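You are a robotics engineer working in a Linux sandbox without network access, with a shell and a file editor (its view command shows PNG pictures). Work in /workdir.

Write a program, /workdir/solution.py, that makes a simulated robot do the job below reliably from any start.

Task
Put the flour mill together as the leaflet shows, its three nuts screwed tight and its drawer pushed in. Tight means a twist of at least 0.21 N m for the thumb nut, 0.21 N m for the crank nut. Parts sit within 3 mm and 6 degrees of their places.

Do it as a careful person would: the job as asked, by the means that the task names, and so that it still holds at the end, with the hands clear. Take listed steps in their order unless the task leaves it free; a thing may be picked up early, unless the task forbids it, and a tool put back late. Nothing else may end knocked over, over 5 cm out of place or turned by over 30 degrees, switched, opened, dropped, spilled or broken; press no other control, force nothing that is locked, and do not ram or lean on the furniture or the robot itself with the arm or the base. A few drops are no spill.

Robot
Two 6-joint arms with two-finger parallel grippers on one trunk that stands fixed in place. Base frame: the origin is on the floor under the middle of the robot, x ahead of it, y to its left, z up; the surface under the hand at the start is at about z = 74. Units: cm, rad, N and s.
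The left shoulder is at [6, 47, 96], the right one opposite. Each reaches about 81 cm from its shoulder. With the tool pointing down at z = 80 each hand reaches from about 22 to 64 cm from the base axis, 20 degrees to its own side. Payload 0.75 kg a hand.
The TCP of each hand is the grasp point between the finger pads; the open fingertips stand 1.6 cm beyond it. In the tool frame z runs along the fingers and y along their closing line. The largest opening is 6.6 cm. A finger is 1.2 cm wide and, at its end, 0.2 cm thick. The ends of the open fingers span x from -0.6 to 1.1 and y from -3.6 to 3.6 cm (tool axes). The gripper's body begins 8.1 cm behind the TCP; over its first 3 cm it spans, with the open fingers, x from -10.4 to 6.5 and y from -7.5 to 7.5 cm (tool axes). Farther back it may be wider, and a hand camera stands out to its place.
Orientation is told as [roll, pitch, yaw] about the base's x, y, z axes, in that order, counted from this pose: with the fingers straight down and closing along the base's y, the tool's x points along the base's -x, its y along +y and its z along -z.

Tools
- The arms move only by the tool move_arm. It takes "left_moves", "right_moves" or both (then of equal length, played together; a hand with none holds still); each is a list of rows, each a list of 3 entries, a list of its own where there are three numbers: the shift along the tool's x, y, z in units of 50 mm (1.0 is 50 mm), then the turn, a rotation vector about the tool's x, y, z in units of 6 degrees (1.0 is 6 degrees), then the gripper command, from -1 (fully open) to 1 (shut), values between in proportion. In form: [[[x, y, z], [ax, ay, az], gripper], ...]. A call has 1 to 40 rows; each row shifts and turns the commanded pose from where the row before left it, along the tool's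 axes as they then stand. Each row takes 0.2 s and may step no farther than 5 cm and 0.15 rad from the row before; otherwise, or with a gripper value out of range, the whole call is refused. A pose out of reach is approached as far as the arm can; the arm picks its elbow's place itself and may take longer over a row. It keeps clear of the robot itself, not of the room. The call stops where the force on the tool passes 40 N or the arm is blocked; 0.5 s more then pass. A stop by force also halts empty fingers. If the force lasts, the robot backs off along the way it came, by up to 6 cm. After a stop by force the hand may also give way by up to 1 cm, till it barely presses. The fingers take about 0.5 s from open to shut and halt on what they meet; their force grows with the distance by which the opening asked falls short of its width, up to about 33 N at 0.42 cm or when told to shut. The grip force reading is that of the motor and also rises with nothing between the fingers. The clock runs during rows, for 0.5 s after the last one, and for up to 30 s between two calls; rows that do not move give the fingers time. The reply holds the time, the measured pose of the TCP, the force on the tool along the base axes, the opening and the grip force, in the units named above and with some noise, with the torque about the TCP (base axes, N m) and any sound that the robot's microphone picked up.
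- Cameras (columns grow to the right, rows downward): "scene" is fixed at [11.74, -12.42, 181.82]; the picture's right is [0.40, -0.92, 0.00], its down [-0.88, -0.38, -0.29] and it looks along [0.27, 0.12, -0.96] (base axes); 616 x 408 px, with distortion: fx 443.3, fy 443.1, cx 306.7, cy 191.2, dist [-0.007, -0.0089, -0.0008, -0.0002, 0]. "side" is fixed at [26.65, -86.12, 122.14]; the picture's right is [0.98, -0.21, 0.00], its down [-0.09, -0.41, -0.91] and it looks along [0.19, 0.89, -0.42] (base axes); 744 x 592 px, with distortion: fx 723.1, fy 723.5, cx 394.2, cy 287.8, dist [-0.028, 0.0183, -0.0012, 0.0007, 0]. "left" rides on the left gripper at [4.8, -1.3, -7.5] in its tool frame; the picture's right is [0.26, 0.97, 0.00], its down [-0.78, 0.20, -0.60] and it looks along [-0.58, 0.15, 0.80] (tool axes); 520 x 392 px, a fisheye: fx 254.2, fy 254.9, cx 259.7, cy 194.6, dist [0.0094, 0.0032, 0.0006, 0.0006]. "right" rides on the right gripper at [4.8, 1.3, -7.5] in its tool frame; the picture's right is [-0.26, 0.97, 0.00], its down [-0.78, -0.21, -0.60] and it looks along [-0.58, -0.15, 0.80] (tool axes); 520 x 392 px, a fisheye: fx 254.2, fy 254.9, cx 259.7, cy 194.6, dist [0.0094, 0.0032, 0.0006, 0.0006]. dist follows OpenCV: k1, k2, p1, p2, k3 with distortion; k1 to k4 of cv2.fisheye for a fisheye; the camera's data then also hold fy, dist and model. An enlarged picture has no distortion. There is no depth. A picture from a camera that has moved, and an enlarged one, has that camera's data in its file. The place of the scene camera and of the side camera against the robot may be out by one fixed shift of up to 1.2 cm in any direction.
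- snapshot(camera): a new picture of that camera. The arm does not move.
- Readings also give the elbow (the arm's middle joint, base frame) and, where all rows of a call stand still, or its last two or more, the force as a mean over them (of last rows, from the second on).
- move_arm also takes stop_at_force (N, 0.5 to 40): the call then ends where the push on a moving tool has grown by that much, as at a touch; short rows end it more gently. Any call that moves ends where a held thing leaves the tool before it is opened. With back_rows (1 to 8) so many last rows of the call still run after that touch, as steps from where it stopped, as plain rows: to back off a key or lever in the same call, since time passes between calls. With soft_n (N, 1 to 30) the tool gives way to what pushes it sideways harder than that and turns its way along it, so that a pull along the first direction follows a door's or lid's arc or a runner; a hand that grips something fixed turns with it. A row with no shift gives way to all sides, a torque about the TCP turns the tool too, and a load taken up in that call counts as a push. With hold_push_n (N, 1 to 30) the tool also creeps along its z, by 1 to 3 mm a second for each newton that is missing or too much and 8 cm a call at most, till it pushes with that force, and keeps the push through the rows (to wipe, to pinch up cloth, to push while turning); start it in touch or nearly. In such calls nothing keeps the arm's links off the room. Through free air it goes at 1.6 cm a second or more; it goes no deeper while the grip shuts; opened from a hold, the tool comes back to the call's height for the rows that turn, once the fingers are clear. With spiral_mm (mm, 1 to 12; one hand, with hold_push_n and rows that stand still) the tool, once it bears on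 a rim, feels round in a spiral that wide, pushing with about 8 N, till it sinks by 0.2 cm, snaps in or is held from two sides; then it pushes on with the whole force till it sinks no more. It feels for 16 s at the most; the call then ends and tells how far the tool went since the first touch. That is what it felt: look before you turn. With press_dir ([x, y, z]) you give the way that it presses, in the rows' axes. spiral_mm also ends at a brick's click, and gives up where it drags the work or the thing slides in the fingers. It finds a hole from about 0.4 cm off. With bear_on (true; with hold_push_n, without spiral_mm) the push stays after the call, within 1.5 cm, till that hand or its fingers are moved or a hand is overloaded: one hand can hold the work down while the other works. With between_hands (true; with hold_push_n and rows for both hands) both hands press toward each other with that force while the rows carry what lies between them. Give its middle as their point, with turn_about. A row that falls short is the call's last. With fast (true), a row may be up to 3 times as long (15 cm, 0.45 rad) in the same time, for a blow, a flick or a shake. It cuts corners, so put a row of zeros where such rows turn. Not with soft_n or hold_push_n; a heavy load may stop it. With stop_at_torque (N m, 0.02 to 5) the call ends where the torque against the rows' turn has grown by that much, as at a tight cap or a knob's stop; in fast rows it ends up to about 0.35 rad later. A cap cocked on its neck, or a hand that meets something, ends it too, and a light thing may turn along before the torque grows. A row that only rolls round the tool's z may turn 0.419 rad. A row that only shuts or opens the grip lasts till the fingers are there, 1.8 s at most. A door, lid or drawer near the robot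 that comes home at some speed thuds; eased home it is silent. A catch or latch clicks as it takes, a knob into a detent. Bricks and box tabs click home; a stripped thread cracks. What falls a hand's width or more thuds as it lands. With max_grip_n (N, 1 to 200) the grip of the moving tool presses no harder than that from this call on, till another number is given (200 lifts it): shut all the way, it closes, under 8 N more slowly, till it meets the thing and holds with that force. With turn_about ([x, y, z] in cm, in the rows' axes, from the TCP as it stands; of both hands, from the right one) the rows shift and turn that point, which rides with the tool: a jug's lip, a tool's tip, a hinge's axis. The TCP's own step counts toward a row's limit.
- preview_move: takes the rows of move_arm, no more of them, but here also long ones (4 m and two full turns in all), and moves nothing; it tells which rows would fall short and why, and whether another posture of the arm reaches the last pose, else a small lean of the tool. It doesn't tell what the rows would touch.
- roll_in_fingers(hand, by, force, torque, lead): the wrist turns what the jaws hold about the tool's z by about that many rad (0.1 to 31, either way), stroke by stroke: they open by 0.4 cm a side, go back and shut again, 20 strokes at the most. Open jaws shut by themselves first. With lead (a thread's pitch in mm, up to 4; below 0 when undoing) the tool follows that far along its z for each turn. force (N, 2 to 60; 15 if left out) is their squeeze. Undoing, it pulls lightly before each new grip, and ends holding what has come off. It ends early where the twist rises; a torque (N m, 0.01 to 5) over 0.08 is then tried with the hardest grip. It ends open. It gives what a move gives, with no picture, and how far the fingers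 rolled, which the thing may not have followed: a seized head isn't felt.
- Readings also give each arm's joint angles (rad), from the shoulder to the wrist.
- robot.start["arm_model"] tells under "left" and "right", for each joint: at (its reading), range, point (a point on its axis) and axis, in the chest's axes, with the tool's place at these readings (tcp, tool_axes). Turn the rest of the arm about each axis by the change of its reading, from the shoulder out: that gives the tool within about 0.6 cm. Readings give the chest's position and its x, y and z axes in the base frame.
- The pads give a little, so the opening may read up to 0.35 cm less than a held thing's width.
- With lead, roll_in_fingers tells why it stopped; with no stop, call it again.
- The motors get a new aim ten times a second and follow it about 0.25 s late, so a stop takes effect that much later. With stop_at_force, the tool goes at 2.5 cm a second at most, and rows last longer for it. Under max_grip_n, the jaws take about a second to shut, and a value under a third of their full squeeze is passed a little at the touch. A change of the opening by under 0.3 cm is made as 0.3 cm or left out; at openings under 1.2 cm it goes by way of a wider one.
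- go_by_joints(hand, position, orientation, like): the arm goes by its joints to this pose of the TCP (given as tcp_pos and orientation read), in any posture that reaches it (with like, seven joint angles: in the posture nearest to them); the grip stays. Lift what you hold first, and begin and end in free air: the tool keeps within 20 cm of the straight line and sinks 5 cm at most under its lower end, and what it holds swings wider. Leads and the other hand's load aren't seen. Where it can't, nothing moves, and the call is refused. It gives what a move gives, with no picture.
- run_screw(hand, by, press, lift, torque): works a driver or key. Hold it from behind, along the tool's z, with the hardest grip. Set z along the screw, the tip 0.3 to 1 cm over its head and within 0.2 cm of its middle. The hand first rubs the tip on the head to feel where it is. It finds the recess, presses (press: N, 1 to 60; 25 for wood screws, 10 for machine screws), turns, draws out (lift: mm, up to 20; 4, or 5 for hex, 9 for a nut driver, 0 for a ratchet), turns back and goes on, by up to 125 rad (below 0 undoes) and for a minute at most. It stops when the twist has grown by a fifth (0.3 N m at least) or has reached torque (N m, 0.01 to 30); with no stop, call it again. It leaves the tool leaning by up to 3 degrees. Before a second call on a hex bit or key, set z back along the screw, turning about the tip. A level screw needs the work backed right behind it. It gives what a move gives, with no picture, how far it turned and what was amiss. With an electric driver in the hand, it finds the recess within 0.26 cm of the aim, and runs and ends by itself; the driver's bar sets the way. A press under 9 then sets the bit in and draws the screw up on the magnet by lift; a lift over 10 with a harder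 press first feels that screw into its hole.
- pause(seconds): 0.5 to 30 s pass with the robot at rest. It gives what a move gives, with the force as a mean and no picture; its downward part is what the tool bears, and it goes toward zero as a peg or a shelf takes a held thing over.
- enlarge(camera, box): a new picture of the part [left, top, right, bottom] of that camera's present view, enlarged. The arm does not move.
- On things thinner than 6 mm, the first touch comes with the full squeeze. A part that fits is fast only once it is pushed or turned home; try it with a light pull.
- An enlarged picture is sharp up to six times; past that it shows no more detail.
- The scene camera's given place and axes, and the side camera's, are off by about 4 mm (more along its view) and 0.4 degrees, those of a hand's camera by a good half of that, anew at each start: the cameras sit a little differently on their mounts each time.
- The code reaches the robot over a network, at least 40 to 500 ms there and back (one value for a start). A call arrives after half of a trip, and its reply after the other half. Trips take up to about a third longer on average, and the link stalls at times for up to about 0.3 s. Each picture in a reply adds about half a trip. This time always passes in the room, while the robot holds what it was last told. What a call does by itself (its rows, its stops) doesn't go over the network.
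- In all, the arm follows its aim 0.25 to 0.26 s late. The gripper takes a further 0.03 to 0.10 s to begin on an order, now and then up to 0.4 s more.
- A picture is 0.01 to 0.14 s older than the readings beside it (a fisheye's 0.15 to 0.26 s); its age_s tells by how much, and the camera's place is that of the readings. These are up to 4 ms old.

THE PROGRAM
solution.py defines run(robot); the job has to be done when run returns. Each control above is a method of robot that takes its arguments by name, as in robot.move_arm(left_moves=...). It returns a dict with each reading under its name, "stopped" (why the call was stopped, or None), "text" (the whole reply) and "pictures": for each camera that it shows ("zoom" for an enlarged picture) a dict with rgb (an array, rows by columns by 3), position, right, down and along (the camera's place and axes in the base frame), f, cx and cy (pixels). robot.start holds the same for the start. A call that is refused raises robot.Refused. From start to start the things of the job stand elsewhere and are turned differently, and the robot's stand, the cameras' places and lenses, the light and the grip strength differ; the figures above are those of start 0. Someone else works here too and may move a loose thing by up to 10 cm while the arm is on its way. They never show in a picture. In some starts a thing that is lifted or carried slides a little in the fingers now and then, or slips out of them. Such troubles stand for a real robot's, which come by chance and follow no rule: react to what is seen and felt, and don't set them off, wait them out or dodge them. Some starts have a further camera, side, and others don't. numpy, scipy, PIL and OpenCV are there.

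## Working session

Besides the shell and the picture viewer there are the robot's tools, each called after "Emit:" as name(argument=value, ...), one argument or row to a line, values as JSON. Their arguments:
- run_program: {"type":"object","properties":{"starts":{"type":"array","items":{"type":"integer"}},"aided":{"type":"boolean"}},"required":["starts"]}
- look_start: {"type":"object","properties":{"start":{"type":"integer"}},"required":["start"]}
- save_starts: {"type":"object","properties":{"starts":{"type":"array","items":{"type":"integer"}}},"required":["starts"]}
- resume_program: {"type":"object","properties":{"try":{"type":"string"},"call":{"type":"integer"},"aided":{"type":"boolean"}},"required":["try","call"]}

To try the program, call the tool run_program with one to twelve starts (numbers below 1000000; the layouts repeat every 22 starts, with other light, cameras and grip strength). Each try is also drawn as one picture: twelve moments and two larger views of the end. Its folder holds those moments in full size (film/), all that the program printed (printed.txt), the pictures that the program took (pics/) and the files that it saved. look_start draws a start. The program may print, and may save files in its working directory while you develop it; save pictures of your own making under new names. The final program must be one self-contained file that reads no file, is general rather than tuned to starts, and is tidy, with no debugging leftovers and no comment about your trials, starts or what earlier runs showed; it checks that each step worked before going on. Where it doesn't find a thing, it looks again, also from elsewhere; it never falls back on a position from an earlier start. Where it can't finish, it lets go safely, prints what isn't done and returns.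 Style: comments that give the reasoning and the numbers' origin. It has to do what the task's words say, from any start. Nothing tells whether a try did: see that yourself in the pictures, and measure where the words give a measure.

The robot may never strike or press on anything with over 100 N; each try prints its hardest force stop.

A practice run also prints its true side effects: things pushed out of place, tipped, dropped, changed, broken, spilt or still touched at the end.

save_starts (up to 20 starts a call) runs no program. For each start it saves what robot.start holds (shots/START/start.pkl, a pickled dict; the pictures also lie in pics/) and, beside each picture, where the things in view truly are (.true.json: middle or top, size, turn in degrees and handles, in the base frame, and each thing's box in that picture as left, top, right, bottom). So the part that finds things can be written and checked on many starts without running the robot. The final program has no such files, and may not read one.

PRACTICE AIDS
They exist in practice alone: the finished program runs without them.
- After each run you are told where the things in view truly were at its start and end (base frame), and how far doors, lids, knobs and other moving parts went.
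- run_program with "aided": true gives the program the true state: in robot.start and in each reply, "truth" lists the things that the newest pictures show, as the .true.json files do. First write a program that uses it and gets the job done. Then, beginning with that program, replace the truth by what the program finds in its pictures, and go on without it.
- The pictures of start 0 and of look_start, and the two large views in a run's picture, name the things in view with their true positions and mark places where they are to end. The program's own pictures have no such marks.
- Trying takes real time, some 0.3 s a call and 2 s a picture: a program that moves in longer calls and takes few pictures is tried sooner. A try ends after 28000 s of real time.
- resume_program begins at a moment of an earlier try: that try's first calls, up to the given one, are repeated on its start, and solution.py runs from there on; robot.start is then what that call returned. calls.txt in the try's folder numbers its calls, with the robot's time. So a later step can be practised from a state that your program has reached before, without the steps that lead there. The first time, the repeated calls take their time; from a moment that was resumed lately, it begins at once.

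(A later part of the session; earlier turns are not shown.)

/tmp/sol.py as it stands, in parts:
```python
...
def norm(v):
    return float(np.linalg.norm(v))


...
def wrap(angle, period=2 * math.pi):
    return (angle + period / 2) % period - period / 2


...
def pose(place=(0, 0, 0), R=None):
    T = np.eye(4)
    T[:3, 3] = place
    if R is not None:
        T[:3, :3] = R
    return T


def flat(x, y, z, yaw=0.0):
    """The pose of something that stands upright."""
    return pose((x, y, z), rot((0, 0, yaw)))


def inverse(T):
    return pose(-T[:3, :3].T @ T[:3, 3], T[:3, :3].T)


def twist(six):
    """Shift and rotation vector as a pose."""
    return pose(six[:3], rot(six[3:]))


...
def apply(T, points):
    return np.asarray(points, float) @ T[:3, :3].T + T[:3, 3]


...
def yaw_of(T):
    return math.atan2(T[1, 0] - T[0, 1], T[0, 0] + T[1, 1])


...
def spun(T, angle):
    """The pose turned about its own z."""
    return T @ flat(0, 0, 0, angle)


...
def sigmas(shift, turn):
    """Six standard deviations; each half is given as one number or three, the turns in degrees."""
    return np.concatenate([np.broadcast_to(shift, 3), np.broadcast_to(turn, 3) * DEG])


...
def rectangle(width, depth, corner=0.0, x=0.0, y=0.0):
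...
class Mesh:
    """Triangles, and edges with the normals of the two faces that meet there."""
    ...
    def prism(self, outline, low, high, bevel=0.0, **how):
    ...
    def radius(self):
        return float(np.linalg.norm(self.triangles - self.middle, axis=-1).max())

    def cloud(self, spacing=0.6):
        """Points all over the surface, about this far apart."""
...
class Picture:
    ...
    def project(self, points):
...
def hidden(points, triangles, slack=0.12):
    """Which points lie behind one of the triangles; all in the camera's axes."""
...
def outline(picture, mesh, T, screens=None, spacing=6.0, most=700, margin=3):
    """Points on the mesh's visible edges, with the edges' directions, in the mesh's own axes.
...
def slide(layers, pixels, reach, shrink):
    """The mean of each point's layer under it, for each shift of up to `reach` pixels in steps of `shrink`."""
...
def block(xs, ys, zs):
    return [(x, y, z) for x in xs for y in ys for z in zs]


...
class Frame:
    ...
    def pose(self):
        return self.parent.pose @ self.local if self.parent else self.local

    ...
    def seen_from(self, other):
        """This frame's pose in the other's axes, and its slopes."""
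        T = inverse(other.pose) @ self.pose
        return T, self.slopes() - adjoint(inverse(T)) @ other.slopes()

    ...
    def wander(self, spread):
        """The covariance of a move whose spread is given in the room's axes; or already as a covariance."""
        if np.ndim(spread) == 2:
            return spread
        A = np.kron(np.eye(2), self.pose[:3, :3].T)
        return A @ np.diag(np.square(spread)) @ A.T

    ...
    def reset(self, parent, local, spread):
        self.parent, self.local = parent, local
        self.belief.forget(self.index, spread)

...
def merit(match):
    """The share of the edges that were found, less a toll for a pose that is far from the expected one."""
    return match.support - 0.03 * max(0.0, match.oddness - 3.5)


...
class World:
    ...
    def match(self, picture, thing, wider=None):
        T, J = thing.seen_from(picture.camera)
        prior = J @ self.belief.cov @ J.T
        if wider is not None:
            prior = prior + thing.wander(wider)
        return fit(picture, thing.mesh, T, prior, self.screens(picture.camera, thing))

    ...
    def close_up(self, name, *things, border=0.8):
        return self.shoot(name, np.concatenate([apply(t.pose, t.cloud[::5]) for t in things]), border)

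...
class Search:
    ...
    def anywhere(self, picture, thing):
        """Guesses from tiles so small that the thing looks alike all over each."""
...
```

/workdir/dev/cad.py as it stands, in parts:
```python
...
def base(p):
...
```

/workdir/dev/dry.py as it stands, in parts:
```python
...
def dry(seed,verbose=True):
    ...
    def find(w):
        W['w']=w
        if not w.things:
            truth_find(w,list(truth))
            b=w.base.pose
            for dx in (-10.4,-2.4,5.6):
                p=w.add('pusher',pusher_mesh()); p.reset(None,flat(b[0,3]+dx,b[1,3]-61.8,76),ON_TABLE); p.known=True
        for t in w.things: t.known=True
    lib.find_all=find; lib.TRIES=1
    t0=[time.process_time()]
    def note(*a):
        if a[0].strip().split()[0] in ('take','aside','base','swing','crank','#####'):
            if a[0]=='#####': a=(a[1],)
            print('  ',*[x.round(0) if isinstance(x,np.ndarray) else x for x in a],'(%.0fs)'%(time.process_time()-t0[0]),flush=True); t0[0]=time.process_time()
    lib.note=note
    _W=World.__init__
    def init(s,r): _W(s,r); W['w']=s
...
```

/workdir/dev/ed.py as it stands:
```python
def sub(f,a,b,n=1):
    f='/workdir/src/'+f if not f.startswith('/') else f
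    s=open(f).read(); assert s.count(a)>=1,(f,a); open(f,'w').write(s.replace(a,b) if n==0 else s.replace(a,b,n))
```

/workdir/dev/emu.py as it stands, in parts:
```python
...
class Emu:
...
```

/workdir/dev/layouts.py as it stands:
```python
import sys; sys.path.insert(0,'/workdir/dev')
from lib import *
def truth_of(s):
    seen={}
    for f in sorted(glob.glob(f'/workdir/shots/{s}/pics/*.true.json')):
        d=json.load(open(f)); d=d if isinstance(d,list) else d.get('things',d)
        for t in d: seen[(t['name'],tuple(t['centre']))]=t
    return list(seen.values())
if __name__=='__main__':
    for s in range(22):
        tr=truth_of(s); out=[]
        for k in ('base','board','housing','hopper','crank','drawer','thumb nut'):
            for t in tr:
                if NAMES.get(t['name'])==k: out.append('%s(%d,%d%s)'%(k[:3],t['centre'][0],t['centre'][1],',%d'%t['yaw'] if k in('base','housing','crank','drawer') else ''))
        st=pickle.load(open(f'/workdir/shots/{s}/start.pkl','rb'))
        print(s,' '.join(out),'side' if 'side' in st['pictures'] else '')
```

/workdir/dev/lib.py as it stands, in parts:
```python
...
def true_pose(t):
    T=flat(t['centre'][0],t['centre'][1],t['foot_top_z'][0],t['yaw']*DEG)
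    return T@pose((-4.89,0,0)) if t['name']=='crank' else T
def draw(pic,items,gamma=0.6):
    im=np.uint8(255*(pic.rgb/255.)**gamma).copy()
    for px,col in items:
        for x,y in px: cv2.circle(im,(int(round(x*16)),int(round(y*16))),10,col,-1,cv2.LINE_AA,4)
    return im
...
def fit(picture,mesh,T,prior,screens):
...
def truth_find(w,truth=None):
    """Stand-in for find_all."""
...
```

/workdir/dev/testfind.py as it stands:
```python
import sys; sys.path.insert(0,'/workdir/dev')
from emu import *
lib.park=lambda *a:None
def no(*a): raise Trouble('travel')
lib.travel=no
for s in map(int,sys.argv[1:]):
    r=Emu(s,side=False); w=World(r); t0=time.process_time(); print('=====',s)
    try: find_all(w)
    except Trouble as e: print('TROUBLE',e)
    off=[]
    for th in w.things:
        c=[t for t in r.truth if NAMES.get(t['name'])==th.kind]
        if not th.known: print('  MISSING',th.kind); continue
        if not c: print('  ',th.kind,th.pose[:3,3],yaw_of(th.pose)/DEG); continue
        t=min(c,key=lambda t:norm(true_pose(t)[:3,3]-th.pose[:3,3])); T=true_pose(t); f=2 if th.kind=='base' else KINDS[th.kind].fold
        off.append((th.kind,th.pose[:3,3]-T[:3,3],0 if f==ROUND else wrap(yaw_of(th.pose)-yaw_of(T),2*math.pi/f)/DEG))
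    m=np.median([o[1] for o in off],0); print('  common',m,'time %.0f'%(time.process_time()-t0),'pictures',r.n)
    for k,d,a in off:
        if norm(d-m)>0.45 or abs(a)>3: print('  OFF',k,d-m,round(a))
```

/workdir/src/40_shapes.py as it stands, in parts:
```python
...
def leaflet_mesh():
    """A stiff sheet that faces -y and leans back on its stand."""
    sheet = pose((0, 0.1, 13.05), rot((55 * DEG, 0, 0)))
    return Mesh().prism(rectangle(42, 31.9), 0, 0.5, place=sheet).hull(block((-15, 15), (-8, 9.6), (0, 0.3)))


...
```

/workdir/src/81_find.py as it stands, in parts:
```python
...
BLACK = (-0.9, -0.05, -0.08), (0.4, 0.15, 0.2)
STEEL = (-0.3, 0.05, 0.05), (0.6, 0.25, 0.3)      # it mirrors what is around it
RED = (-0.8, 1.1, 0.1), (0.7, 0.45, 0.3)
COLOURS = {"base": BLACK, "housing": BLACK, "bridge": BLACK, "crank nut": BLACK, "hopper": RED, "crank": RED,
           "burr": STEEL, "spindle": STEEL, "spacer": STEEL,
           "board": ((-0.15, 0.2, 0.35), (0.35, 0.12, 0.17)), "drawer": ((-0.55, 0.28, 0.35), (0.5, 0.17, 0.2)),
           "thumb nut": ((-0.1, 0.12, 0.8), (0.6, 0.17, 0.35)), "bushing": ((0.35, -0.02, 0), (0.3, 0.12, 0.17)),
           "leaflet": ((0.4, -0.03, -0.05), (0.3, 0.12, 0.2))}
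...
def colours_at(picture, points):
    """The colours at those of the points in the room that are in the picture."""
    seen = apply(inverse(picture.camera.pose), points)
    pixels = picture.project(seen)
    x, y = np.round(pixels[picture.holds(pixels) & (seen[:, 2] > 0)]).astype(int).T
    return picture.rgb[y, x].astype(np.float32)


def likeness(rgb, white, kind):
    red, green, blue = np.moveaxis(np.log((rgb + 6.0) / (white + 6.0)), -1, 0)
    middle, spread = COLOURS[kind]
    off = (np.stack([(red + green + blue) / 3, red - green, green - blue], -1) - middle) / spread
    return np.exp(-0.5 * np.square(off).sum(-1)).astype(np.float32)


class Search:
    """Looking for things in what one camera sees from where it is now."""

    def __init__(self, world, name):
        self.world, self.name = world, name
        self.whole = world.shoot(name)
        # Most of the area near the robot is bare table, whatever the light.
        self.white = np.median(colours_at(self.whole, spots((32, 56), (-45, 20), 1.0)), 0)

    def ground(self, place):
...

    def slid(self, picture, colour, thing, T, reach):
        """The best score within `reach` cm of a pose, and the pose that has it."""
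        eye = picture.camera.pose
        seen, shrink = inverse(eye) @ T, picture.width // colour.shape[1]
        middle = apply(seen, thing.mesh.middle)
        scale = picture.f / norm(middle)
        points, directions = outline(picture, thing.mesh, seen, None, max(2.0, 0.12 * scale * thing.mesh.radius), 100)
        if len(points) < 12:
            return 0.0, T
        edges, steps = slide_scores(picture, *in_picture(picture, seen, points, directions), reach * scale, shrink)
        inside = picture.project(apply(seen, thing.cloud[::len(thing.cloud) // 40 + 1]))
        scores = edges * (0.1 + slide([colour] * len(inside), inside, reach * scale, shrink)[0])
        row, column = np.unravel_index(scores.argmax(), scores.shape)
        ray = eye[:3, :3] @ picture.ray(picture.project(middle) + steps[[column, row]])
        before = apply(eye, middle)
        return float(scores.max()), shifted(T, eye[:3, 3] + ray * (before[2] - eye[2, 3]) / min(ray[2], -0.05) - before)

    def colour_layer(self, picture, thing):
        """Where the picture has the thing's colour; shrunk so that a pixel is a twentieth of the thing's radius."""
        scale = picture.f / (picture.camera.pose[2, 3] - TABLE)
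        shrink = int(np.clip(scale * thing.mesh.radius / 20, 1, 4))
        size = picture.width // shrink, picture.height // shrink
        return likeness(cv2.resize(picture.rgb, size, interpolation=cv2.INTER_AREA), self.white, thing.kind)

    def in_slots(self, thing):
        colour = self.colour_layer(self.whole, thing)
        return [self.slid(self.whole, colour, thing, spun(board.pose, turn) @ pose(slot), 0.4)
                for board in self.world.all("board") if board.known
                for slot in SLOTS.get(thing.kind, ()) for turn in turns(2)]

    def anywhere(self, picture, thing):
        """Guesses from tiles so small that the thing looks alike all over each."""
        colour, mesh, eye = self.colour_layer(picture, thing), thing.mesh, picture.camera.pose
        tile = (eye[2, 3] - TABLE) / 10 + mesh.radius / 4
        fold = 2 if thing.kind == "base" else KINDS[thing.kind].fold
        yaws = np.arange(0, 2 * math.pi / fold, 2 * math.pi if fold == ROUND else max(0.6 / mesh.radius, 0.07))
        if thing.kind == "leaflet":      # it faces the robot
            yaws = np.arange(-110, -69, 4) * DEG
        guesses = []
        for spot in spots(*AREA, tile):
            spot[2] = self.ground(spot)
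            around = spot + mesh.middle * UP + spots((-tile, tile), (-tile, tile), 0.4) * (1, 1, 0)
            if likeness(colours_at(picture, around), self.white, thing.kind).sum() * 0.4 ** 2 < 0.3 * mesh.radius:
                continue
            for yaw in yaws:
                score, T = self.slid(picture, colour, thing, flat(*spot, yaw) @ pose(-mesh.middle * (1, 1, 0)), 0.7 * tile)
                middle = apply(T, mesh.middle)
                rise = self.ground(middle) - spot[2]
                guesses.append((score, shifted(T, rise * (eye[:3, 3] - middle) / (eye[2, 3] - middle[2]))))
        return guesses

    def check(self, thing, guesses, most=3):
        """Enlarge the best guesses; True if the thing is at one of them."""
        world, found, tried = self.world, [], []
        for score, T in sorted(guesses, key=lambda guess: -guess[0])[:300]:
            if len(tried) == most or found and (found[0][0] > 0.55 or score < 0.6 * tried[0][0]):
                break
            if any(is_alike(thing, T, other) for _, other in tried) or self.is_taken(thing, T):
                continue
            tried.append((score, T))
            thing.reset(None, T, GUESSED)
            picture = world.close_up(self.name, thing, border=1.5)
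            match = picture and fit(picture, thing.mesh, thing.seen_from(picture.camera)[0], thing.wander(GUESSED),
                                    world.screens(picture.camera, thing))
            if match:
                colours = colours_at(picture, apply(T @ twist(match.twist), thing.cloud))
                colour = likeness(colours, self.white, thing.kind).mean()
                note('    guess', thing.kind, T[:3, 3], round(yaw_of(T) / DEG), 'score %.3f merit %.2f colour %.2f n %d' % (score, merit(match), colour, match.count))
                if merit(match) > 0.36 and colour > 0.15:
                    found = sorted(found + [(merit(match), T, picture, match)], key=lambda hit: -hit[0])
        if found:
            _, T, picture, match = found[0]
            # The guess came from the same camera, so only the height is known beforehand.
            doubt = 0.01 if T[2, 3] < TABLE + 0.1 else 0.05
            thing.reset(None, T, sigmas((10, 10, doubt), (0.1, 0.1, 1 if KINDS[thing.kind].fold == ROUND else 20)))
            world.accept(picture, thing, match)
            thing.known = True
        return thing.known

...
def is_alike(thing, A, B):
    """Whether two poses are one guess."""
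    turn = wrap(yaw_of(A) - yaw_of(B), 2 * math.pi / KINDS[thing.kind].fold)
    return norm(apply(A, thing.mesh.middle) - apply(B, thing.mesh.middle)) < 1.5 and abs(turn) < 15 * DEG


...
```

```bash
cd /workdir; export OMP_NUM_THREADS=1; cat dev/ed.py; python3 - <<'EOF'
import sys; sys.path.insert(0,'dev')
from ed import sub
f='81_find.py'
sub(f,'''RED = (-0.8, 1.1, 0.1), (0.7, 0.45, 0.3)
COLOURS = {"base": BLACK, "housing": BLACK, "bridge": BLACK, "crank nut": BLACK, "hopper": RED, "crank": RED,
           "burr": STEEL, "spindle": STEEL, "spacer": STEEL,
           "board": ((-0.15, 0.2, 0.35), (0.35, 0.12, 0.17)), "drawer": ((-0.55, 0.28, 0.35), (0.5, 0.17, 0.2)),
''','''WOOD = (-0.15, 0.2, 0.33), (0.35, 0.12, 0.17)
COLOURS = {"base": BLACK, "housing": BLACK, "bridge": BLACK, "crank nut": BLACK, "board": WOOD, "knob": WOOD,
           "burr": STEEL, "spindle": STEEL, "spacer": STEEL, "drawer": ((-0.55, 0.28, 0.35), (0.5, 0.17, 0.2)),
           "hopper": ((-0.8, 1.1, 0.1), (0.7, 0.45, 0.3)), "crank": ((-0.6, 0.8, 0.0), (0.6, 0.35, 0.2)),
''')
sub(f,'''class Search:
''','''def coat(thing, seen, most):
    """Points on the thing's visible faces, for its pose in the camera's axes: {colour's name: points}."""
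    points = thing.cloud[::len(thing.cloud) // most + 1]
    points = points[~hidden(apply(seen, points), apply(seen, thing.mesh.triangles), 0.25)]
    on_knob = (thing.kind == "crank") & (points[:, 2] > 2.2)
    return {name: points[these] for name, these in ((thing.kind, ~on_knob), ("knob", on_knob)) if these.any()}


class Search:
''')
sub(f,'''        seen, shrink = inverse(eye) @ T, picture.width // colour.shape[1]
''','''        seen, shrink = inverse(eye) @ T, picture.width // colours[thing.kind].shape[1]
''')
sub(f,'def slid(self, picture, colour, thing','def slid(self, picture, colours, thing')
sub(f,'''        inside = picture.project(apply(seen, thing.cloud[::len(thing.cloud) // 40 + 1]))
        scores = edges * (0.1 + slide([colour] * len(inside), inside, reach * scale, shrink)[0])
''','''        faces = coat(thing, seen, 90)
        layers = [colours[name] for name, points in faces.items() for _ in points]
        inside = picture.project(apply(seen, np.concatenate(list(faces.values()))))
        scores = edges * (0.1 + slide(layers, inside, reach * scale, shrink)[0])
''')
sub(f,'''    def colour_layer(self, picture, thing):
        """Where the picture has the thing's colour; shrunk so that a pixel is a twentieth of the thing's radius."""
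''','''    def colour_layers(self, picture, thing):
        """Where the picture has the thing's colours, other than on known things.

        It is shrunk so that a pixel is a twentieth of the thing's radius.
        """
''')
sub(f,'''        return likeness(cv2.resize(picture.rgb, size, interpolation=cv2.INTER_AREA), self.white, thing.kind)
''','''        small, free = cv2.resize(picture.rgb, size, interpolation=cv2.INTER_AREA), np.ones(size[::-1], np.uint8)
        for other in self.world.things:
            if other.known and other.kind != "board":
                corners = apply(other.seen_from(picture.camera)[0], other.mesh.triangles)
                for triangle in picture.project(corners[corners[:, :, 2].min(1) > 2]) / shrink:
                    cv2.fillConvexPoly(free, np.round(np.clip(triangle, -9999, 9999)).astype(np.int32), 0)
        return {name: free * likeness(small, self.white, name) for name in (thing.kind, "knob")}
''')
sub(f,'''        colour = self.colour_layer(self.whole, thing)
        return [self.slid(self.whole, colour, thing''','''        colours = self.colour_layers(self.whole, thing)
        return [self.slid(self.whole, colours, thing''')
sub(f,'colour, mesh, eye = self.colour_layer(picture, thing)','colours, mesh, eye = self.colour_layers(picture, thing)')
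sub(f,'self.slid(picture, colour, thing, flat','self.slid(picture, colours, thing, flat')
sub(f,'''            if len(tried) == most or found and (found[0][0] > 0.55 or score < 0.6 * tried[0][0]):''','''            if len(tried) == most or found and (found[0][0] > 0.7 or score < 0.7 * tried[0][0]):''')
sub(f,'''                colours = colours_at(picture, apply(T @ twist(match.twist), thing.cloud))
                colour = likeness(colours, self.white, thing.kind).mean()
''','''                there = T @ twist(match.twist)
                faces = coat(thing, inverse(picture.camera.pose) @ there, 600)
                colour = np.concatenate([[0]] + [likeness(colours_at(picture, apply(there, points)), self.white, name)
                                                 for name, points in faces.items()]).mean()
''')
sub(f,'''                if merit(match) > 0.36 and colour > 0.15:
                    found = sorted(found + [(merit(match), T, picture, match)], key=lambda hit: -hit[0])
''','''                worth = merit(match) + 0.4 * colour      # under 0.4 where there is no such thing
                if worth > 0.47 and merit(match) > 0.3 and colour > 0.15:
                    found = sorted(found + [(worth, T, picture, match)], key=lambda hit: -hit[0])
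''')
sub(f,'''    turn = wrap(yaw_of(A) - yaw_of(B), 2 * math.pi / KINDS[thing.kind].fold)
''','''    turn = wrap(yaw_of(A) - yaw_of(B), 2 * math.pi / KINDS[thing.kind].fold)
''')
EOF
(for i in 0 1 2 3 4 5; do python3 dev/testfind.py $i > logs/tf_$i.txt 2>&1; done) > /dev/null 2>&1 &
(for i in 6 7 8 9 10; do python3 dev/testfind.py $i > logs/tf_$i.txt 2>&1; done) > /dev/null 2>&1 &
python3 dev/layouts.py
```

```text
def sub(f,a,b,n=1):
    f='/workdir/src/'+f if not f.startswith('/') else f
    s=open(f).read(); assert s.count(a)>=1,(f,a); open(f,'w').write(s.replace(a,b) if n==0 else s.replace(a,b,n))
0 bas(46,-2,-92) boa(45,30) hou(29,-10,-30) hop(39,-24) cra(48,-26,87) dra(38,-36,87) thu(34,11) thu(30,1) side
1 bas(47,3,-89) boa(41,32) hou(31,-22,-43) hop(31,-8) cra(44,-22,71) dra(44,-38,-135) thu(50,-11) thu(31,4) side
2 bas(45,-8,-90) boa(53,21) hou(45,-50,-67) hop(41,-33) cra(32,-14,-1) dra(32,-53,-14) thu(33,-8) thu(60,3) side
3 bas(46,8,-90) boa(45,40) hou(30,-12,111) hop(44,-12) cra(49,-27,113) dra(33,-29,43) thu(27,7) thu(34,1) side
4 bas(51,9,-93) boa(45,38) hou(38,6,-101) hop(51,-16) cra(40,-39,50) dra(37,-22,23) thu(39,-9) thu(45,21) side
5 bas(47,-11,-90) boa(41,18) hou(32,-14,118) hop(47,-29) cra(36,-31,-74) dra(41,-56,-149) thu(35,-1) thu(43,0) side
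6 bas(46,-6,-90) hou(34,-15,-93) hop(45,-26) cra(46,-40,43) dra(33,-39,108) thu(32,-2) thu(35,-26) side
7 bas(47,8,-89) boa(44,33) hou(29,-12,-95) hop(40,-7) cra(33,-37,151) dra(39,-24,-168) thu(30,6) thu(34,13) side
8 bas(45,0,-88) boa(40,29) hou(32,-17,-93) hop(47,-18) cra(40,-31,-83) dra(31,-36,165) thu(55,12) thu(33,-2) side
9 bas(46,-5,-90) boa(37,25) hou(31,-3,135) hop(46,-29) cra(33,-29,131) dra(37,-50,-98) thu(50,-18) thu(52,8) side
10 bas(47,-4,93) hou(40,-41,178) hop(48,-23) cra(54,-49,89) dra(39,-58,-13) thu(36,-9) thu(35,-28) side
11 bas(51,-12,-90) boa(47,18) hou(37,-38,-62) hop(52,-32) cra(37,-19,137) dra(50,-49,-151) thu(46,0) thu(36,-7) side
12 bas(56,3,-90) hou(42,-22,-69) hop(56,-23) cra(41,-1,179) dra(50,-40,30) thu(41,14) thu(39,3) side
13 bas(46,-2,-90) boa(38,30) hou(32,-12,117) hop(47,-19) cra(47,-45,-136) dra(35,-36,-162) thu(34,13) thu(51,10) side
14 bas(44,-4,-90) hou(30,-24,94) hop(41,-22) cra(32,-51,114) dra(44,-50,-175) thu(33,-9) thu(32,6) side
15 bas(54,1,-90) hou(46,-19,93) hop(56,-21) cra(60,-34,-92) dra(45,-44,-29) thu(40,4) thu(41,-3) side
16 bas(50,-14,-87) hou(38,-28,5) hop(52,-33) cra(55,-50,89) dra(39,-50,33) thu(38,-12) thu(39,-7) side
17 bas(47,-1,-87) boa(52,28) hou(37,-27,15) hop(31,3) cra(50,-44,-88) dra(37,-47,114) thu(31,-17) thu(59,4) side
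18 bas(46,-2,-89) boa(48,24) hou(31,-25,119) hop(45,-21) cra(51,-39,-97) dra(39,-40,-86) thu(32,-14) thu(36,-7) side
19 bas(57,10,-92) boa(60,37) hou(42,-18,100) hop(54,-6) cra(42,7,28) dra(45,-35,-15) thu(41,-4) thu(42,17) side
20 bas(54,2,-90) boa(50,29) hou(43,-27,-120) hop(57,-26) cra(41,-12,157) dra(52,-48,171) thu(41,-1) thu(40,10) side
21 bas(46,-8,-90) boa(44,28) hou(34,-26,34) hop(31,-8) cra(46,-46,116) dra(33,-41,158) thu(36,5) thu(54,3) side
```

```bash
cd /workdir; export OMP_NUM_THREADS=1; python3 - <<'EOF'
import sys; sys.path.insert(0,'dev')
from ed import sub
f='/workdir/dev/dry.py'
sub(f,'''            truth_find(w,list(truth))
            b=w.base.pose
            for dx in (-10.4,-2.4,5.6):
                p=w.add('pusher',pusher_mesh()); p.reset(None,flat(b[0,3]+dx,b[1,3]-61.8,76),ON_TABLE); p.known=True
''','''            tr=list(truth); get=lambda n:[t for t in tr if t['name']==n]
            if not get('mill parts board'):
                br,sp=true_pose(get('bridge bar')[0]),true_pose(get('spindle')[0])
                B=min((spun(br,a)@pose((3,7.5,0)) for a in (0,math.pi)),key=lambda B:norm(apply(B,(7,7,0))[:2]-sp[:2,3]))
                tr.append(dict(name='mill parts board',centre=B[:3,3],foot_top_z=[74,76],yaw=yaw_of(B)/DEG,tilt=0))
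            if seed==10: tr.append(dict(name='flour mill leaflet',centre=[69,-26.6,0],foot_top_z=[74,0],yaw=-90,tilt=0))
            truth_find(w,tr)
            points=np.concatenate([apply(t.pose,t.cloud) for t in w.things if t.kind!='leaflet'])
            w.table=ConvexHull(points[:,:2]); w.fence=np.array(block(np.arange(26,70.0),points[:,1].min()-(5.5,7,9,12),np.arange(TABLE,86.0)))
''')
sub(f,"lib.find_all=find; lib.TRIES=1","lib.find_all=find; lib.TRIES=1; lib.get_bearings=lambda w:None\n    if os.environ.get('BASE'): lib.STEPS=[]; lib.turn_crank=lambda *a:None")
EOF
sleep 240; for i in 0 1 2 3 4 5 6 7 8 9 10; do grep -v 'guess\|leaflet \[' logs/tf_$i.txt; done; cat logs/tf_*.txt | grep guess | awk '{print $2, $(NF-4), $(NF-2)}' | sort | awk '{a[$1]=a[$1]" "$2"/"$3} END{for(k in a) print k, a[k]}'
```

```text
===== 0
  common [0.37 1.24 0.  ] time 70 pictures 20
  OFF board [ 0.15  0.47 -0.  ] 0
  OFF drawer [-0.18 -0.48 -0.  ] 0
  OFF hopper [-0.05 -0.48  0.  ] 0
===== 1
TROUBLE travel
  MISSING hopper
  MISSING thumb nut
  common [ 0.17 -0.29  0.  ] time 68 pictures 46
===== 2
  common [-0.99  0.08  0.  ] time 60 pictures 19
===== 4
  common [-0.79 -0.13  0.  ] time 43 pictures 19
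===== 5
TROUBLE travel
  MISSING drawer
  common [-0.58  0.91  0.  ] time 93 pictures 39
  OFF board [ 0.08  0.54 -0.  ] 0
  OFF crank [ 0.22 -0.63 -0.  ] 1
  OFF hopper [ 0.35 -0.49  0.  ] 0
===== 6
   board [39.49 20.65 74.  ] 95.66501669670753
  common [-0.43 -0.05 -0.  ] time 53 pictures 22
===== 7
TROUBLE travel
  MISSING spindle
  common [-0.17 -0.1  -0.  ] time 86 pictures 66
  OFF board [  0.94 -95.35   0.  ] 82
  OFF bridge [-0.16  0.66 -2.69] 0
  OFF burr [ 0.01  0.49 -2.  ] 32
  OFF crank nut [-0.13  0.47 -2.  ] 0
  OFF spacer [-29.68 -49.14  -2.  ] 0
  OFF spacer [ 0.06  0.67 -2.  ] 0
  OFF bushing [-0.05  0.74 -2.  ] 0
  OFF bushing [-0.08  0.61 -2.  ] 0
===== 8
  common [-0.64  0.36  0.  ] time 56 pictures 18
===== 9
===== 10
   board [51.9  18.15 74.  ] 82.63003517398468
  common [ 0.96 -1.37 -0.  ] time 46 pictures 25
  OFF spindle [ 0.06  0.04 -0.  ] -3
spindle  0.17/0.77 0.18/0.63 0.18/0.73 0.19/0.48 0.20/0.78 0.20/0.83 0.21/0.86 0.22/0.70 0.24/0.57 0.43/0.84 0.51/0.78 0.54/0.76 0.54/0.79 0.55/0.72 0.58/0.76 0.60/0.77 0.63/0.72
spacer  0.16/0.55 0.18/0.86 0.20/0.48 0.20/0.48 0.20/0.50 0.26/0.50 0.27/0.57 0.40/0.58 0.40/0.58 0.43/0.67 0.44/0.65 0.44/0.65 0.45/0.65 0.45/0.69 0.46/0.62 0.48/0.67 0.49/0.58 0.49/0.67 0.50/0.60 0.50/0.60 0.55/0.61 0.56/0.60 0.57/0.68 0.57/0.70 0.58/0.63 0.60/0.62 0.61/0.65 0.64/0.61
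bushing  0.15/0.03 0.16/0.03 0.19/0.04 0.20/0.03 0.51/0.58 0.51/0.67 0.51/0.67 0.51/0.67 0.52/0.44 0.52/0.59 0.53/0.44 0.54/0.46 0.59/0.39 0.60/0.45 0.61/0.40 0.61/0.47 0.62/0.54 0.63/0.47 0.63/0.64 0.63/0.66 0.64/0.53 0.65/0.50 0.65/0.51 0.66/0.47
burr  0.16/0.56 0.22/0.59 0.44/0.65 0.59/0.70 0.60/0.68 0.60/0.69 0.61/0.79 0.62/0.63 0.63/0.64 0.63/0.70 0.82/0.76
hopper  0.11/0.07 0.11/0.07 0.13/0.06 0.13/0.06 0.14/0.06 0.18/0.19 0.20/0.09 0.53/0.65 0.55/0.53 0.56/0.69 0.61/0.58 0.66/0.57 0.66/0.59 0.71/0.59 0.71/0.63
board  0.33/0.21 0.41/0.04 0.43/0.61 0.48/0.50 0.51/0.54 0.64/0.61 0.64/0.67 0.65/0.73 0.71/0.50 0.71/0.70 0.73/0.73 0.77/0.26 0.79/0.52
base  0.61/0.63 0.68/0.79 0.70/0.43 0.70/0.72 0.71/0.69 0.71/0.72 0.72/0.65 0.74/0.51 0.78/0.65 0.81/0.74
thumb  0.11/0.32 0.14/0.29 0.14/0.29 0.19/0.04 0.21/0.06 0.22/0.05 0.24/0.05 0.42/0.43 0.45/0.62 0.46/0.62 0.47/0.63 0.48/0.41 0.48/0.41 0.49/0.42 0.50/0.43 0.51/0.42 0.54/0.53 0.54/0.53 0.55/0.45 0.56/0.41 0.56/0.49 0.57/0.50 0.58/0.58 0.61/0.21 0.61/0.37 0.64/0.49 0.71/0.26
leaflet  0.18/0.67 0.27/0.46 0.28/0.55 0.29/0.65 0.33/0.55 0.33/0.71 0.35/0.65 0.36/0.64 0.38/0.53 0.38/0.62 0.38/0.70 0.39/0.51 0.46/0.53 0.47/0.59 0.56/0.60 0.56/0.64 0.58/0.69 0.60/0.64
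drawer  0.09/0.18 0.09/0.30 0.16/0.33 0.19/0.14 0.19/0.32 0.23/0.28 0.27/0.21 0.57/0.66 0.58/0.58 0.61/0.59 0.61/0.64 0.65/0.45 0.65/0.50 0.67/0.52 0.69/0.56
crank  0.13/0.09 0.13/0.58 0.19/0.31 0.20/0.83 0.23/0.32 0.24/0.58 0.27/0.01 0.27/0.34 0.33/0.32 0.34/0.61 0.38/0.42 0.42/0.26 0.45/0.58 0.51/0.28 0.51/0.66 0.57/0.64 0.59/0.28 0.61/0.51 0.65/0.48 0.68/0.50 0.69/0.38 0.72/0.36 0.74/0.42 0.75/0.45 0.76/0.55 0.77/0.38 0.78/0.36 0.78/0.40
bridge  0.17/0.01 0.25/0.06 0.25/0.66 0.27/0.66 0.58/0.55 0.58/0.60 0.64/0.58 0.64/0.67 0.67/0.50 0.69/0.47 0.69/0.67 0.76/0.36 0.76/0.54
housing  0.17/0.43 0.68/0.69 0.68/0.75 0.68/0.77 0.69/0.72 0.69/0.76 0.70/0.69 0.70/0.74 0.71/0.65 0.72/0.57
```

```bash
cd /workdir; export OMP_NUM_THREADS=1; grep -E 'board|hopper|thumb|base|leaflet|crank \[' logs/tf_1.txt; echo; grep -E 'board|base|leaflet' logs/tf_7.txt;  python3 - <<'EOF'
import sys; sys.path.insert(0,'dev')
from emu import *
ims=[]
for s in (1,7):
    r=Emu(s); ims.append(r.shots['scene']['rgb'][...,::-1])
cv2.imwrite('pics/m.png',np.hstack(ims))
EOF
```

```text
    guess base [46.97  2.76 74.  ] 92 score 0.322 merit 0.70 colour 0.72 n 811
    guess board [40.15 37.09 74.  ] 176 score 0.291 merit 0.48 colour 0.50 n 606
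    guess board [64.79 36.09 74.  ] 92 score 0.287 merit 0.41 colour 0.04 n 510
    guess board [42.8  31.85 74.  ] 80 score 0.279 merit 0.73 colour 0.73 n 618
    guess leaflet [ 33.57 -33.04  74.  ] -90 score 0.170 merit 0.28 colour 0.55 n 916
    guess leaflet [35.53 -0.   74.  ] -90 score 0.161 merit 0.33 colour 0.55 n 926
    guess leaflet [34.03 17.28 74.  ] -86 score 0.148 merit 0.27 colour 0.46 n 909
    guess crank [ 43.84 -27.64  74.  ] 73 score 0.223 merit 0.51 colour 0.66 n 376
    guess hopper [ 42.82 -58.06  74.  ] 0 score 0.042 merit 0.11 colour 0.07 n 735
    guess hopper [ 36.63 -55.69  74.  ] 0 score 0.031 merit 0.13 colour 0.06 n 915
    guess hopper [ 60.95 -32.69  74.  ] 0 score 0.030 merit 0.20 colour 0.09 n 889
    guess thumb nut [ 50.93 -12.34  74.  ] 0 score 0.300 merit 0.50 colour 0.43 n 252
    guess thumb nut [ 35.82 -57.28  74.  ] 0 score 0.093 merit 0.14 colour 0.29 n 253
    guess thumb nut [ 60.7  -25.44  74.  ] 0 score 0.073 merit 0.22 colour 0.05 n 257
    guess thumb nut [ 66.14 -18.92  74.  ] 0 score 0.063 merit 0.24 colour 0.05 n 200
    guess hopper [ 32.14 -14.5   74.  ] 0 score 0.039 merit 0.18 colour 0.19 n 288
    guess hopper [ 43.34 -58.21  74.  ] 0 score 0.037 merit 0.11 colour 0.07 n 733
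    guess hopper [41.6  25.17 76.  ] 0 score 0.031 merit 0.14 colour 0.06 n 710
    guess hopper [ 36.27 -55.88  74.  ] 0 score 0.029 merit 0.13 colour 0.06 n 905
    guess thumb nut [ 36.19 -56.96  74.  ] 0 score 0.073 merit 0.14 colour 0.29 n 253
    guess thumb nut [42.62 25.32 76.  ] 0 score 0.055 merit 0.11 colour 0.32 n 196
    guess thumb nut [ 62.28 -36.15  74.  ] 0 score 0.047 merit 0.21 colour 0.06 n 258
    guess thumb nut [ 60.93 -17.18  74.  ] 0 score 0.041 merit 0.19 colour 0.04 n 256
   leaflet [34.84 -0.62 74.  ] -89.95566569975853
  MISSING hopper
  MISSING thumb nut

    guess base [47.28  8.19 74.  ] 92 score 0.322 merit 0.68 colour 0.79 n 915
    guess board [ 45.68 -61.85  74.  ] 0 score 0.321 merit 0.51 colour 0.54 n 555
    guess leaflet [ 62.16 -11.29  74.  ] -90 score 0.225 merit 0.36 colour 0.64 n 941
    guess leaflet [ 63.93 -11.1   74.  ] -82 score 0.176 merit 0.35 colour 0.65 n 952
    guess leaflet [ 63.58 -18.02  74.  ] -70 score 0.159 merit 0.18 colour 0.67 n 986
   leaflet [ 61.83 -11.87  73.99] -90.16627232167211
  OFF board [  0.94 -95.35   0.  ] 82
```

View /workdir/pics/m.png

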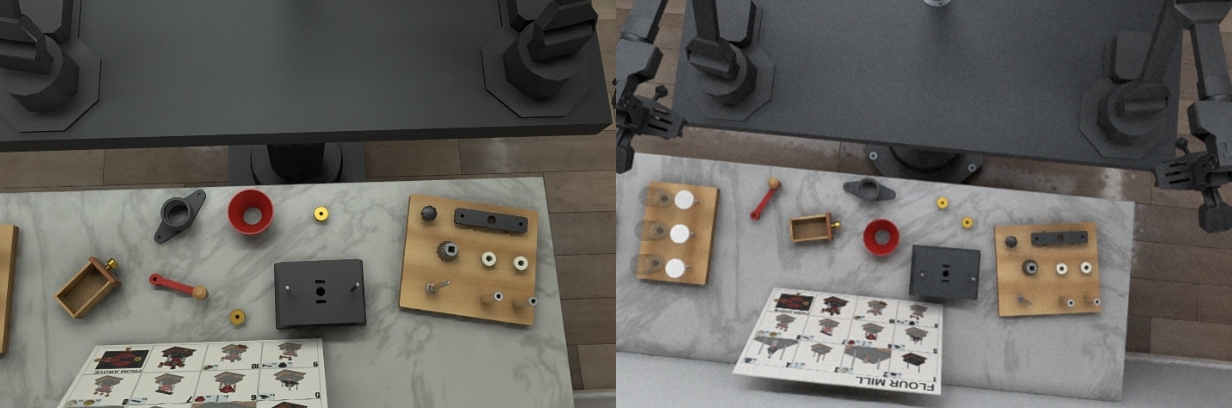

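```bash
cd /workdir; export OMP_NUM_THREADS=1; sed -n 104,155p src/40_shapes.py; cat > /tmp/t3.py <<'EOF'
import sys; sys.path.insert(0,'/workdir/dev')
from emu import *
ims=[]
for s in (1,7,6,3):
    r=Emu(s,side=False); w=World(r); th=w.add('leaflet',leaflet_mesh())
    b=[t for t in r.truth if t['name']=='flour mill base'][0]
    S=Search(w,'scene'); t0=time.process_time()
    g=[x for x in sorted(S.anywhere(S.whole,th),key=lambda g:-g[0]) if x[1][0,3]>b['centre'][0]+10][:6]; print(s,time.process_time()-t0,b['centre'],[t['centre'] for t in r.truth if 'leaf' in t['name']])
    for sc,T in g: print('   %.3f'%sc,T[:3,3],round(yaw_of(T)/DEG))
    T=inverse(S.whole.camera.pose)@g[0][1]; p,d=outline(S.whole,th.mesh,T,None,4)
    ims.append(draw(S.whole,[(S.whole.project(apply(T,p)),(0,255,0))],1.0)[...,::-1])
cv2.imwrite('pics/m.png',np.vstack([np.hstack(ims[:2]),np.hstack(ims[2:])]))
EOF
python3 /tmp/t3.py
```

```text
def board_mesh():
    return Mesh().prism(rectangle(25, 22, 0.4), 0, 2.0, bevel=0.1, creases=False)


def leaflet_mesh():
    """A stiff sheet that faces -y and leans back on its stand."""
    sheet = pose((0, 0.1, 13.05), rot((55 * DEG, 0, 0)))
    return Mesh().prism(rectangle(42, 31.9), 0, 0.5, place=sheet).hull(block((-15, 15), (-8, 9.6), (0, 0.3)))


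# A finger's cross sections: z, least x, greatest x, and its back's distance from half the gap.
FINGER = [(-8.1, -1.86, 1.98, 2.58), (-6.0, -1.82, 1.95, 2.56), (-5.75, -2.35, 2.42, 2.56),
          (-5.3, -2.58, 2.69, 2.65), (-4.8, -2.42, 2.76, 2.56), (-4.0, -2.13, 2.01, 2.42),
          (-3.0, -1.77, 1.75, 2.19), (-2.0, -1.415, 1.554, 1.748), (1.554, -0.133, 0.847, 0.185)]
TIP, PAD_X, WIDEST = 1.554, 0.33, 6.6
CORNER = (0.847, 0, TIP)           # the corner of the fingertips that is lowest when the hand is tilted


@functools.lru_cache(40)
def finger_mesh(gap, edges_from=-9.0):
    """Both fingers. Their inner faces fall back by 1 in 10 from the tips and have a three-cornered window."""
    mesh = Mesh()
    for side in (1, -1):
        def face(z):
            return side * (gap / 2 - 0.01 + 0.1 * (TIP - max(z, -6.0)))
        rings = []
        for z, a, b, back in FINGER:
            low, high = sorted((face(z), side * (gap / 2 + back)))
            rings.append(at_height(np.array([(b, high), (a, high), (a, low), (b, low)]), z))
        mesh.loft([0 * rings[0] + rings[0].mean(0)] + rings + [0 * rings[-1] + rings[-1].mean(0)], creases=False)
        mesh.lines([(0.236, face(-0.19), -0.19)] * 2, [(-0.408, face(-2), -2), (0.579, face(-2), -2)], (0, -side, 0))
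    keep = mesh.edges[:, :2, 2].min(1) > edges_from
    mesh.edges, mesh.crease = mesh.edges[keep], mesh.crease[keep]
    return mesh


@functools.lru_cache(40)
def finger_cloud(gap):
    return finger_mesh(gap).cloud(0.45)


def block(xs, ys, zs):
    return [(x, y, z) for x in xs for y in ys for z in zs]


def palm_mesh(camera_y):
    """The rail, the motor, the camera on its stick and the bracket opposite it."""
    return (Mesh().hull(block((-2.6, 2.9), (-7.5, 7.5), (-11, -8.1)))
            .hull(block((-3, 2.5), (-2.6, 2.6), (-20, -11)))
            .hull(block((4.4, 6.6), (camera_y - 1.2, camera_y + 1.2), (-9.3, -6.7)))
            .hull(block((2.9, 4.4), (camera_y - 0.5, camera_y + 0.5), (-9.3, -8.1)))
            .hull(block((-10.6, -6), (-2.4, 2.4), (-14, -8.9)) + block((-3,), (-1.5, 1.5), (-13, -11))))
1 1.2184073659999997 [47.1, 3.9, 83.5] []
   0.112 [ 63.96 -18.24  74.  ] -90
   0.104 [ 64.1  -17.32  74.  ] -98
   0.103 [64.02 -3.53 74.  ] -90
   0.101 [ 64.55 -18.87  74.  ] -94
   0.099 [59.12 15.15 74.  ] -102
   0.099 [ 62.55 -24.12  74.  ] -74
7 0.964622264 [47.3, 8.7, 83.5] []
   0.220 [ 61.38 -12.3   74.  ] -90
   0.203 [ 62.17 -11.29  74.  ] -94
   0.177 [ 63.15 -12.11  74.  ] -82
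   0.170 [ 61.38 -12.31  74.  ] -86
   0.167 [ 62.76 -19.    74.  ] -70
   0.167 [ 61.74 -19.56  74.  ] -90
6 1.187141832 [46.8, -6.4, 83.5] [[64.9, -27.0, 87.3]]
   0.289 [ 64.23 -26.28  74.  ] -94
   0.287 [ 65.19 -26.35  74.  ] -90
   0.276 [ 66.16 -26.42  74.  ] -86
   0.255 [ 62.74 -25.96  74.  ] -98
   0.237 [ 64.52 -28.09  74.  ] -90
   0.236 [ 67.12 -26.49  74.  ] -82
3 1.2784174550000005 [46.1, 8.0, 83.5] []
   0.177 [65.93 -2.31 74.  ] -90
   0.166 [65.93 -2.32 74.  ] -86
   0.163 [65.57 -1.81 74.  ] -90
   0.162 [65.35 -2.07 74.  ] -90
   0.160 [66.39 -0.22 74.  ] -86
   0.157 [66.39 -0.23 74.  ] -78
```

View /workdir/pics/m.png

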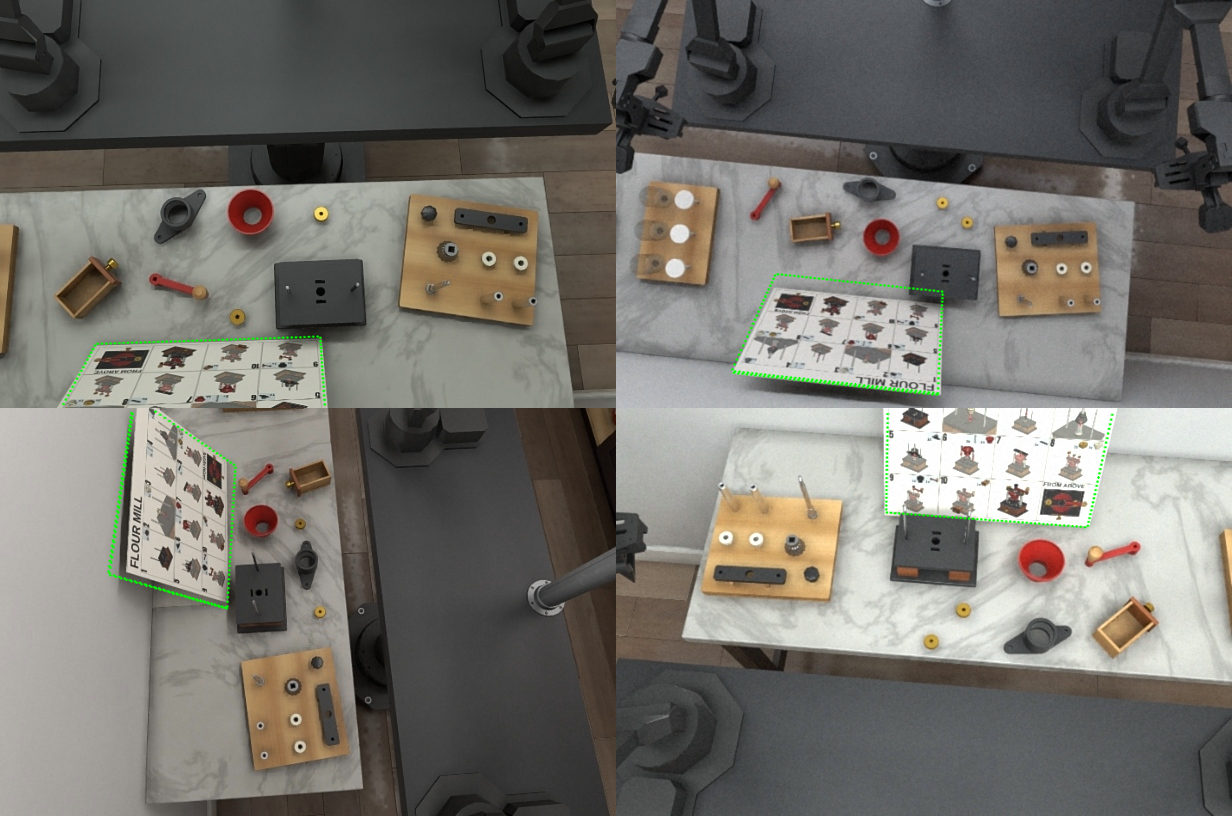

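```bash
cd /workdir; export OMP_NUM_THREADS=1; cat > /tmp/t4.py <<'EOF'
import sys; sys.path.insert(0,'/workdir/dev')
from emu import *
import layouts
for s in range(40):
    for t in layouts.truth_of(s):
        if 'leaf' in t['name']: print(s,{k:v for k,v in t.items() if k not in('name','box')})
cases=[]
for s,(x,y) in ((7,(65,-11.5)),(6,(64.9,-27)),(5,(63,-32)),(8,(63.7,-15.5)),(10,(69.9,-28))):
    r=Emu(s,side=False); w=World(r); th=w.add('leaflet',leaflet_mesh()); th.reset(None,flat(x,y,74,-math.pi/2),GUESSED)
    cases.append((w,th,w.close_up('scene',th,border=4)))
for H in (28.5,29.7,31):
  for tilt in (52,55,58,61,64,67):
    mesh=Mesh().prism(rectangle(42,H),0,0.1,place=pose((0,0,0.3+H/2*math.sin(tilt*DEG)),rot((tilt*DEG,0,0)))); out=[]
    for w,th,pic in cases:
        m=fit(pic,mesh,th.seen_from(pic.camera)[0],th.wander(sigmas((2,1,0.4),(0.4,0.4,2))),None); out.append(m.support)
    print(H,tilt,np.array(out),round(np.mean(out),2))
EOF
python3 /tmp/t4.py
```

```text
6 {'centre': [64.9, -27.0, 87.3], 'size': [42.0, 19.3, 26.5], 'yaw': -90.0, 'tilt': 0, 'foot_top_z': [74.0, 100.5]}
12 {'centre': [74.5, -16.0, 87.3], 'size': [42.0, 19.3, 26.5], 'yaw': -92.0, 'tilt': 0, 'foot_top_z': [74.0, 100.5]}
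14 {'centre': [63.6, -20.1, 87.3], 'size': [42.0, 19.3, 26.5], 'yaw': -89.0, 'tilt': 0, 'foot_top_z': [74.0, 100.5]}
29 {'centre': [64.9, -12.0, 87.3], 'size': [42.0, 19.3, 26.5], 'yaw': -90.0, 'tilt': 0, 'foot_top_z': [74.0, 100.5]}
36 {'centre': [63.6, -20.1, 87.3], 'size': [42.0, 19.3, 26.5], 'yaw': -89.0, 'tilt': 0, 'foot_top_z': [74.0, 100.5]}
28.5 52 [0.57 0.66 0.74 0.74 0.52] 0.65
28.5 55 [0.77 0.65 0.72 0.76 0.47] 0.68
28.5 58 [0.73 0.7  0.76 0.79 0.79] 0.75
28.5 61 [0.68 0.7  0.7  0.59 0.7 ] 0.67
28.5 64 [0.67 0.65 0.65 0.6  0.68] 0.65
28.5 67 [0.66 0.52 0.64 0.59 0.46] 0.57
29.7 52 [0.62 0.48 0.71 0.62 0.62] 0.61
29.7 55 [0.66 0.59 0.78 0.8  0.46] 0.66
29.7 58 [0.78 0.76 0.81 0.82 0.77] 0.79
29.7 61 [0.77 0.83 0.76 0.72 0.83] 0.78
29.7 64 [0.65 0.7  0.63 0.56 0.67] 0.64
29.7 67 [0.59 0.52 0.64 0.6  0.65] 0.6
31 52 [0.58 0.4  0.56 0.61 0.6 ] 0.55
31 55 [0.62 0.57 0.6  0.63 0.42] 0.57
31 58 [0.73 0.66 0.65 0.82 0.5 ] 0.67
31 61 [0.81 0.83 0.79 0.56 0.83] 0.76
31 64 [0.72 0.81 0.78 0.64 0.69] 0.73
31 67 [0.62 0.54 0.68 0.57 0.67] 0.62
```

```bash
cd /workdir; export OMP_NUM_THREADS=1; cat >> /tmp/t4.py <<'EOF'
EOF
python3 - <<'EOF'
import sys; sys.path.insert(0,'dev')
from emu import *
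for s,(x,y) in ((7,(65,-11.5)),(6,(64.9,-27)),(5,(63,-32)),(8,(63.7,-15.5)),(10,(69.9,-28))):
    r=Emu(s,side=False); w=World(r); th=w.add('leaflet',leaflet_mesh()); th.reset(None,flat(x,y,74,-math.pi/2),GUESSED)
    pic=w.close_up('scene',th,border=4)
    mesh=Mesh().prism(rectangle(42,29.7),0,0.1,place=pose((0,0,13.5),rot((60*DEG,0,0))))
    m=fit(pic,mesh,th.seen_from(pic.camera)[0],th.wander(sigmas((2,1,0.6),(0.4,0.4,2))),None); print(s,m.support,(th.pose@twist(m.twist))[:3,3],m.twist[3:]/DEG)
    if s==6:
        T=th.seen_from(pic.camera)[0]@twist(m.twist); p,d=outline(pic,mesh,T,None,6); cv2.imwrite('pics/m.png',draw(pic,[(pic.project(apply(T,p)),(0,255,0))],1.0)[...,::-1])
EOF
```

```text
7 0.8173210198088519 [ 62.61 -11.8   75.26] [-1.09 -0.01  0.34]
6 0.8334106071653025 [ 63.07 -26.46  75.31] [-0.28  0.13 -0.17]
5 0.8187701297287439 [ 61.84 -31.46  74.84] [-0.84 -0.09 -0.01]
8 0.8274984629742784 [ 61.68 -15.62  74.32] [-1.06 -0.15 -1.43]
10 0.8325213181070908 [ 66.71 -27.11  74.91] [-0.56  0.03 -1.77]
```

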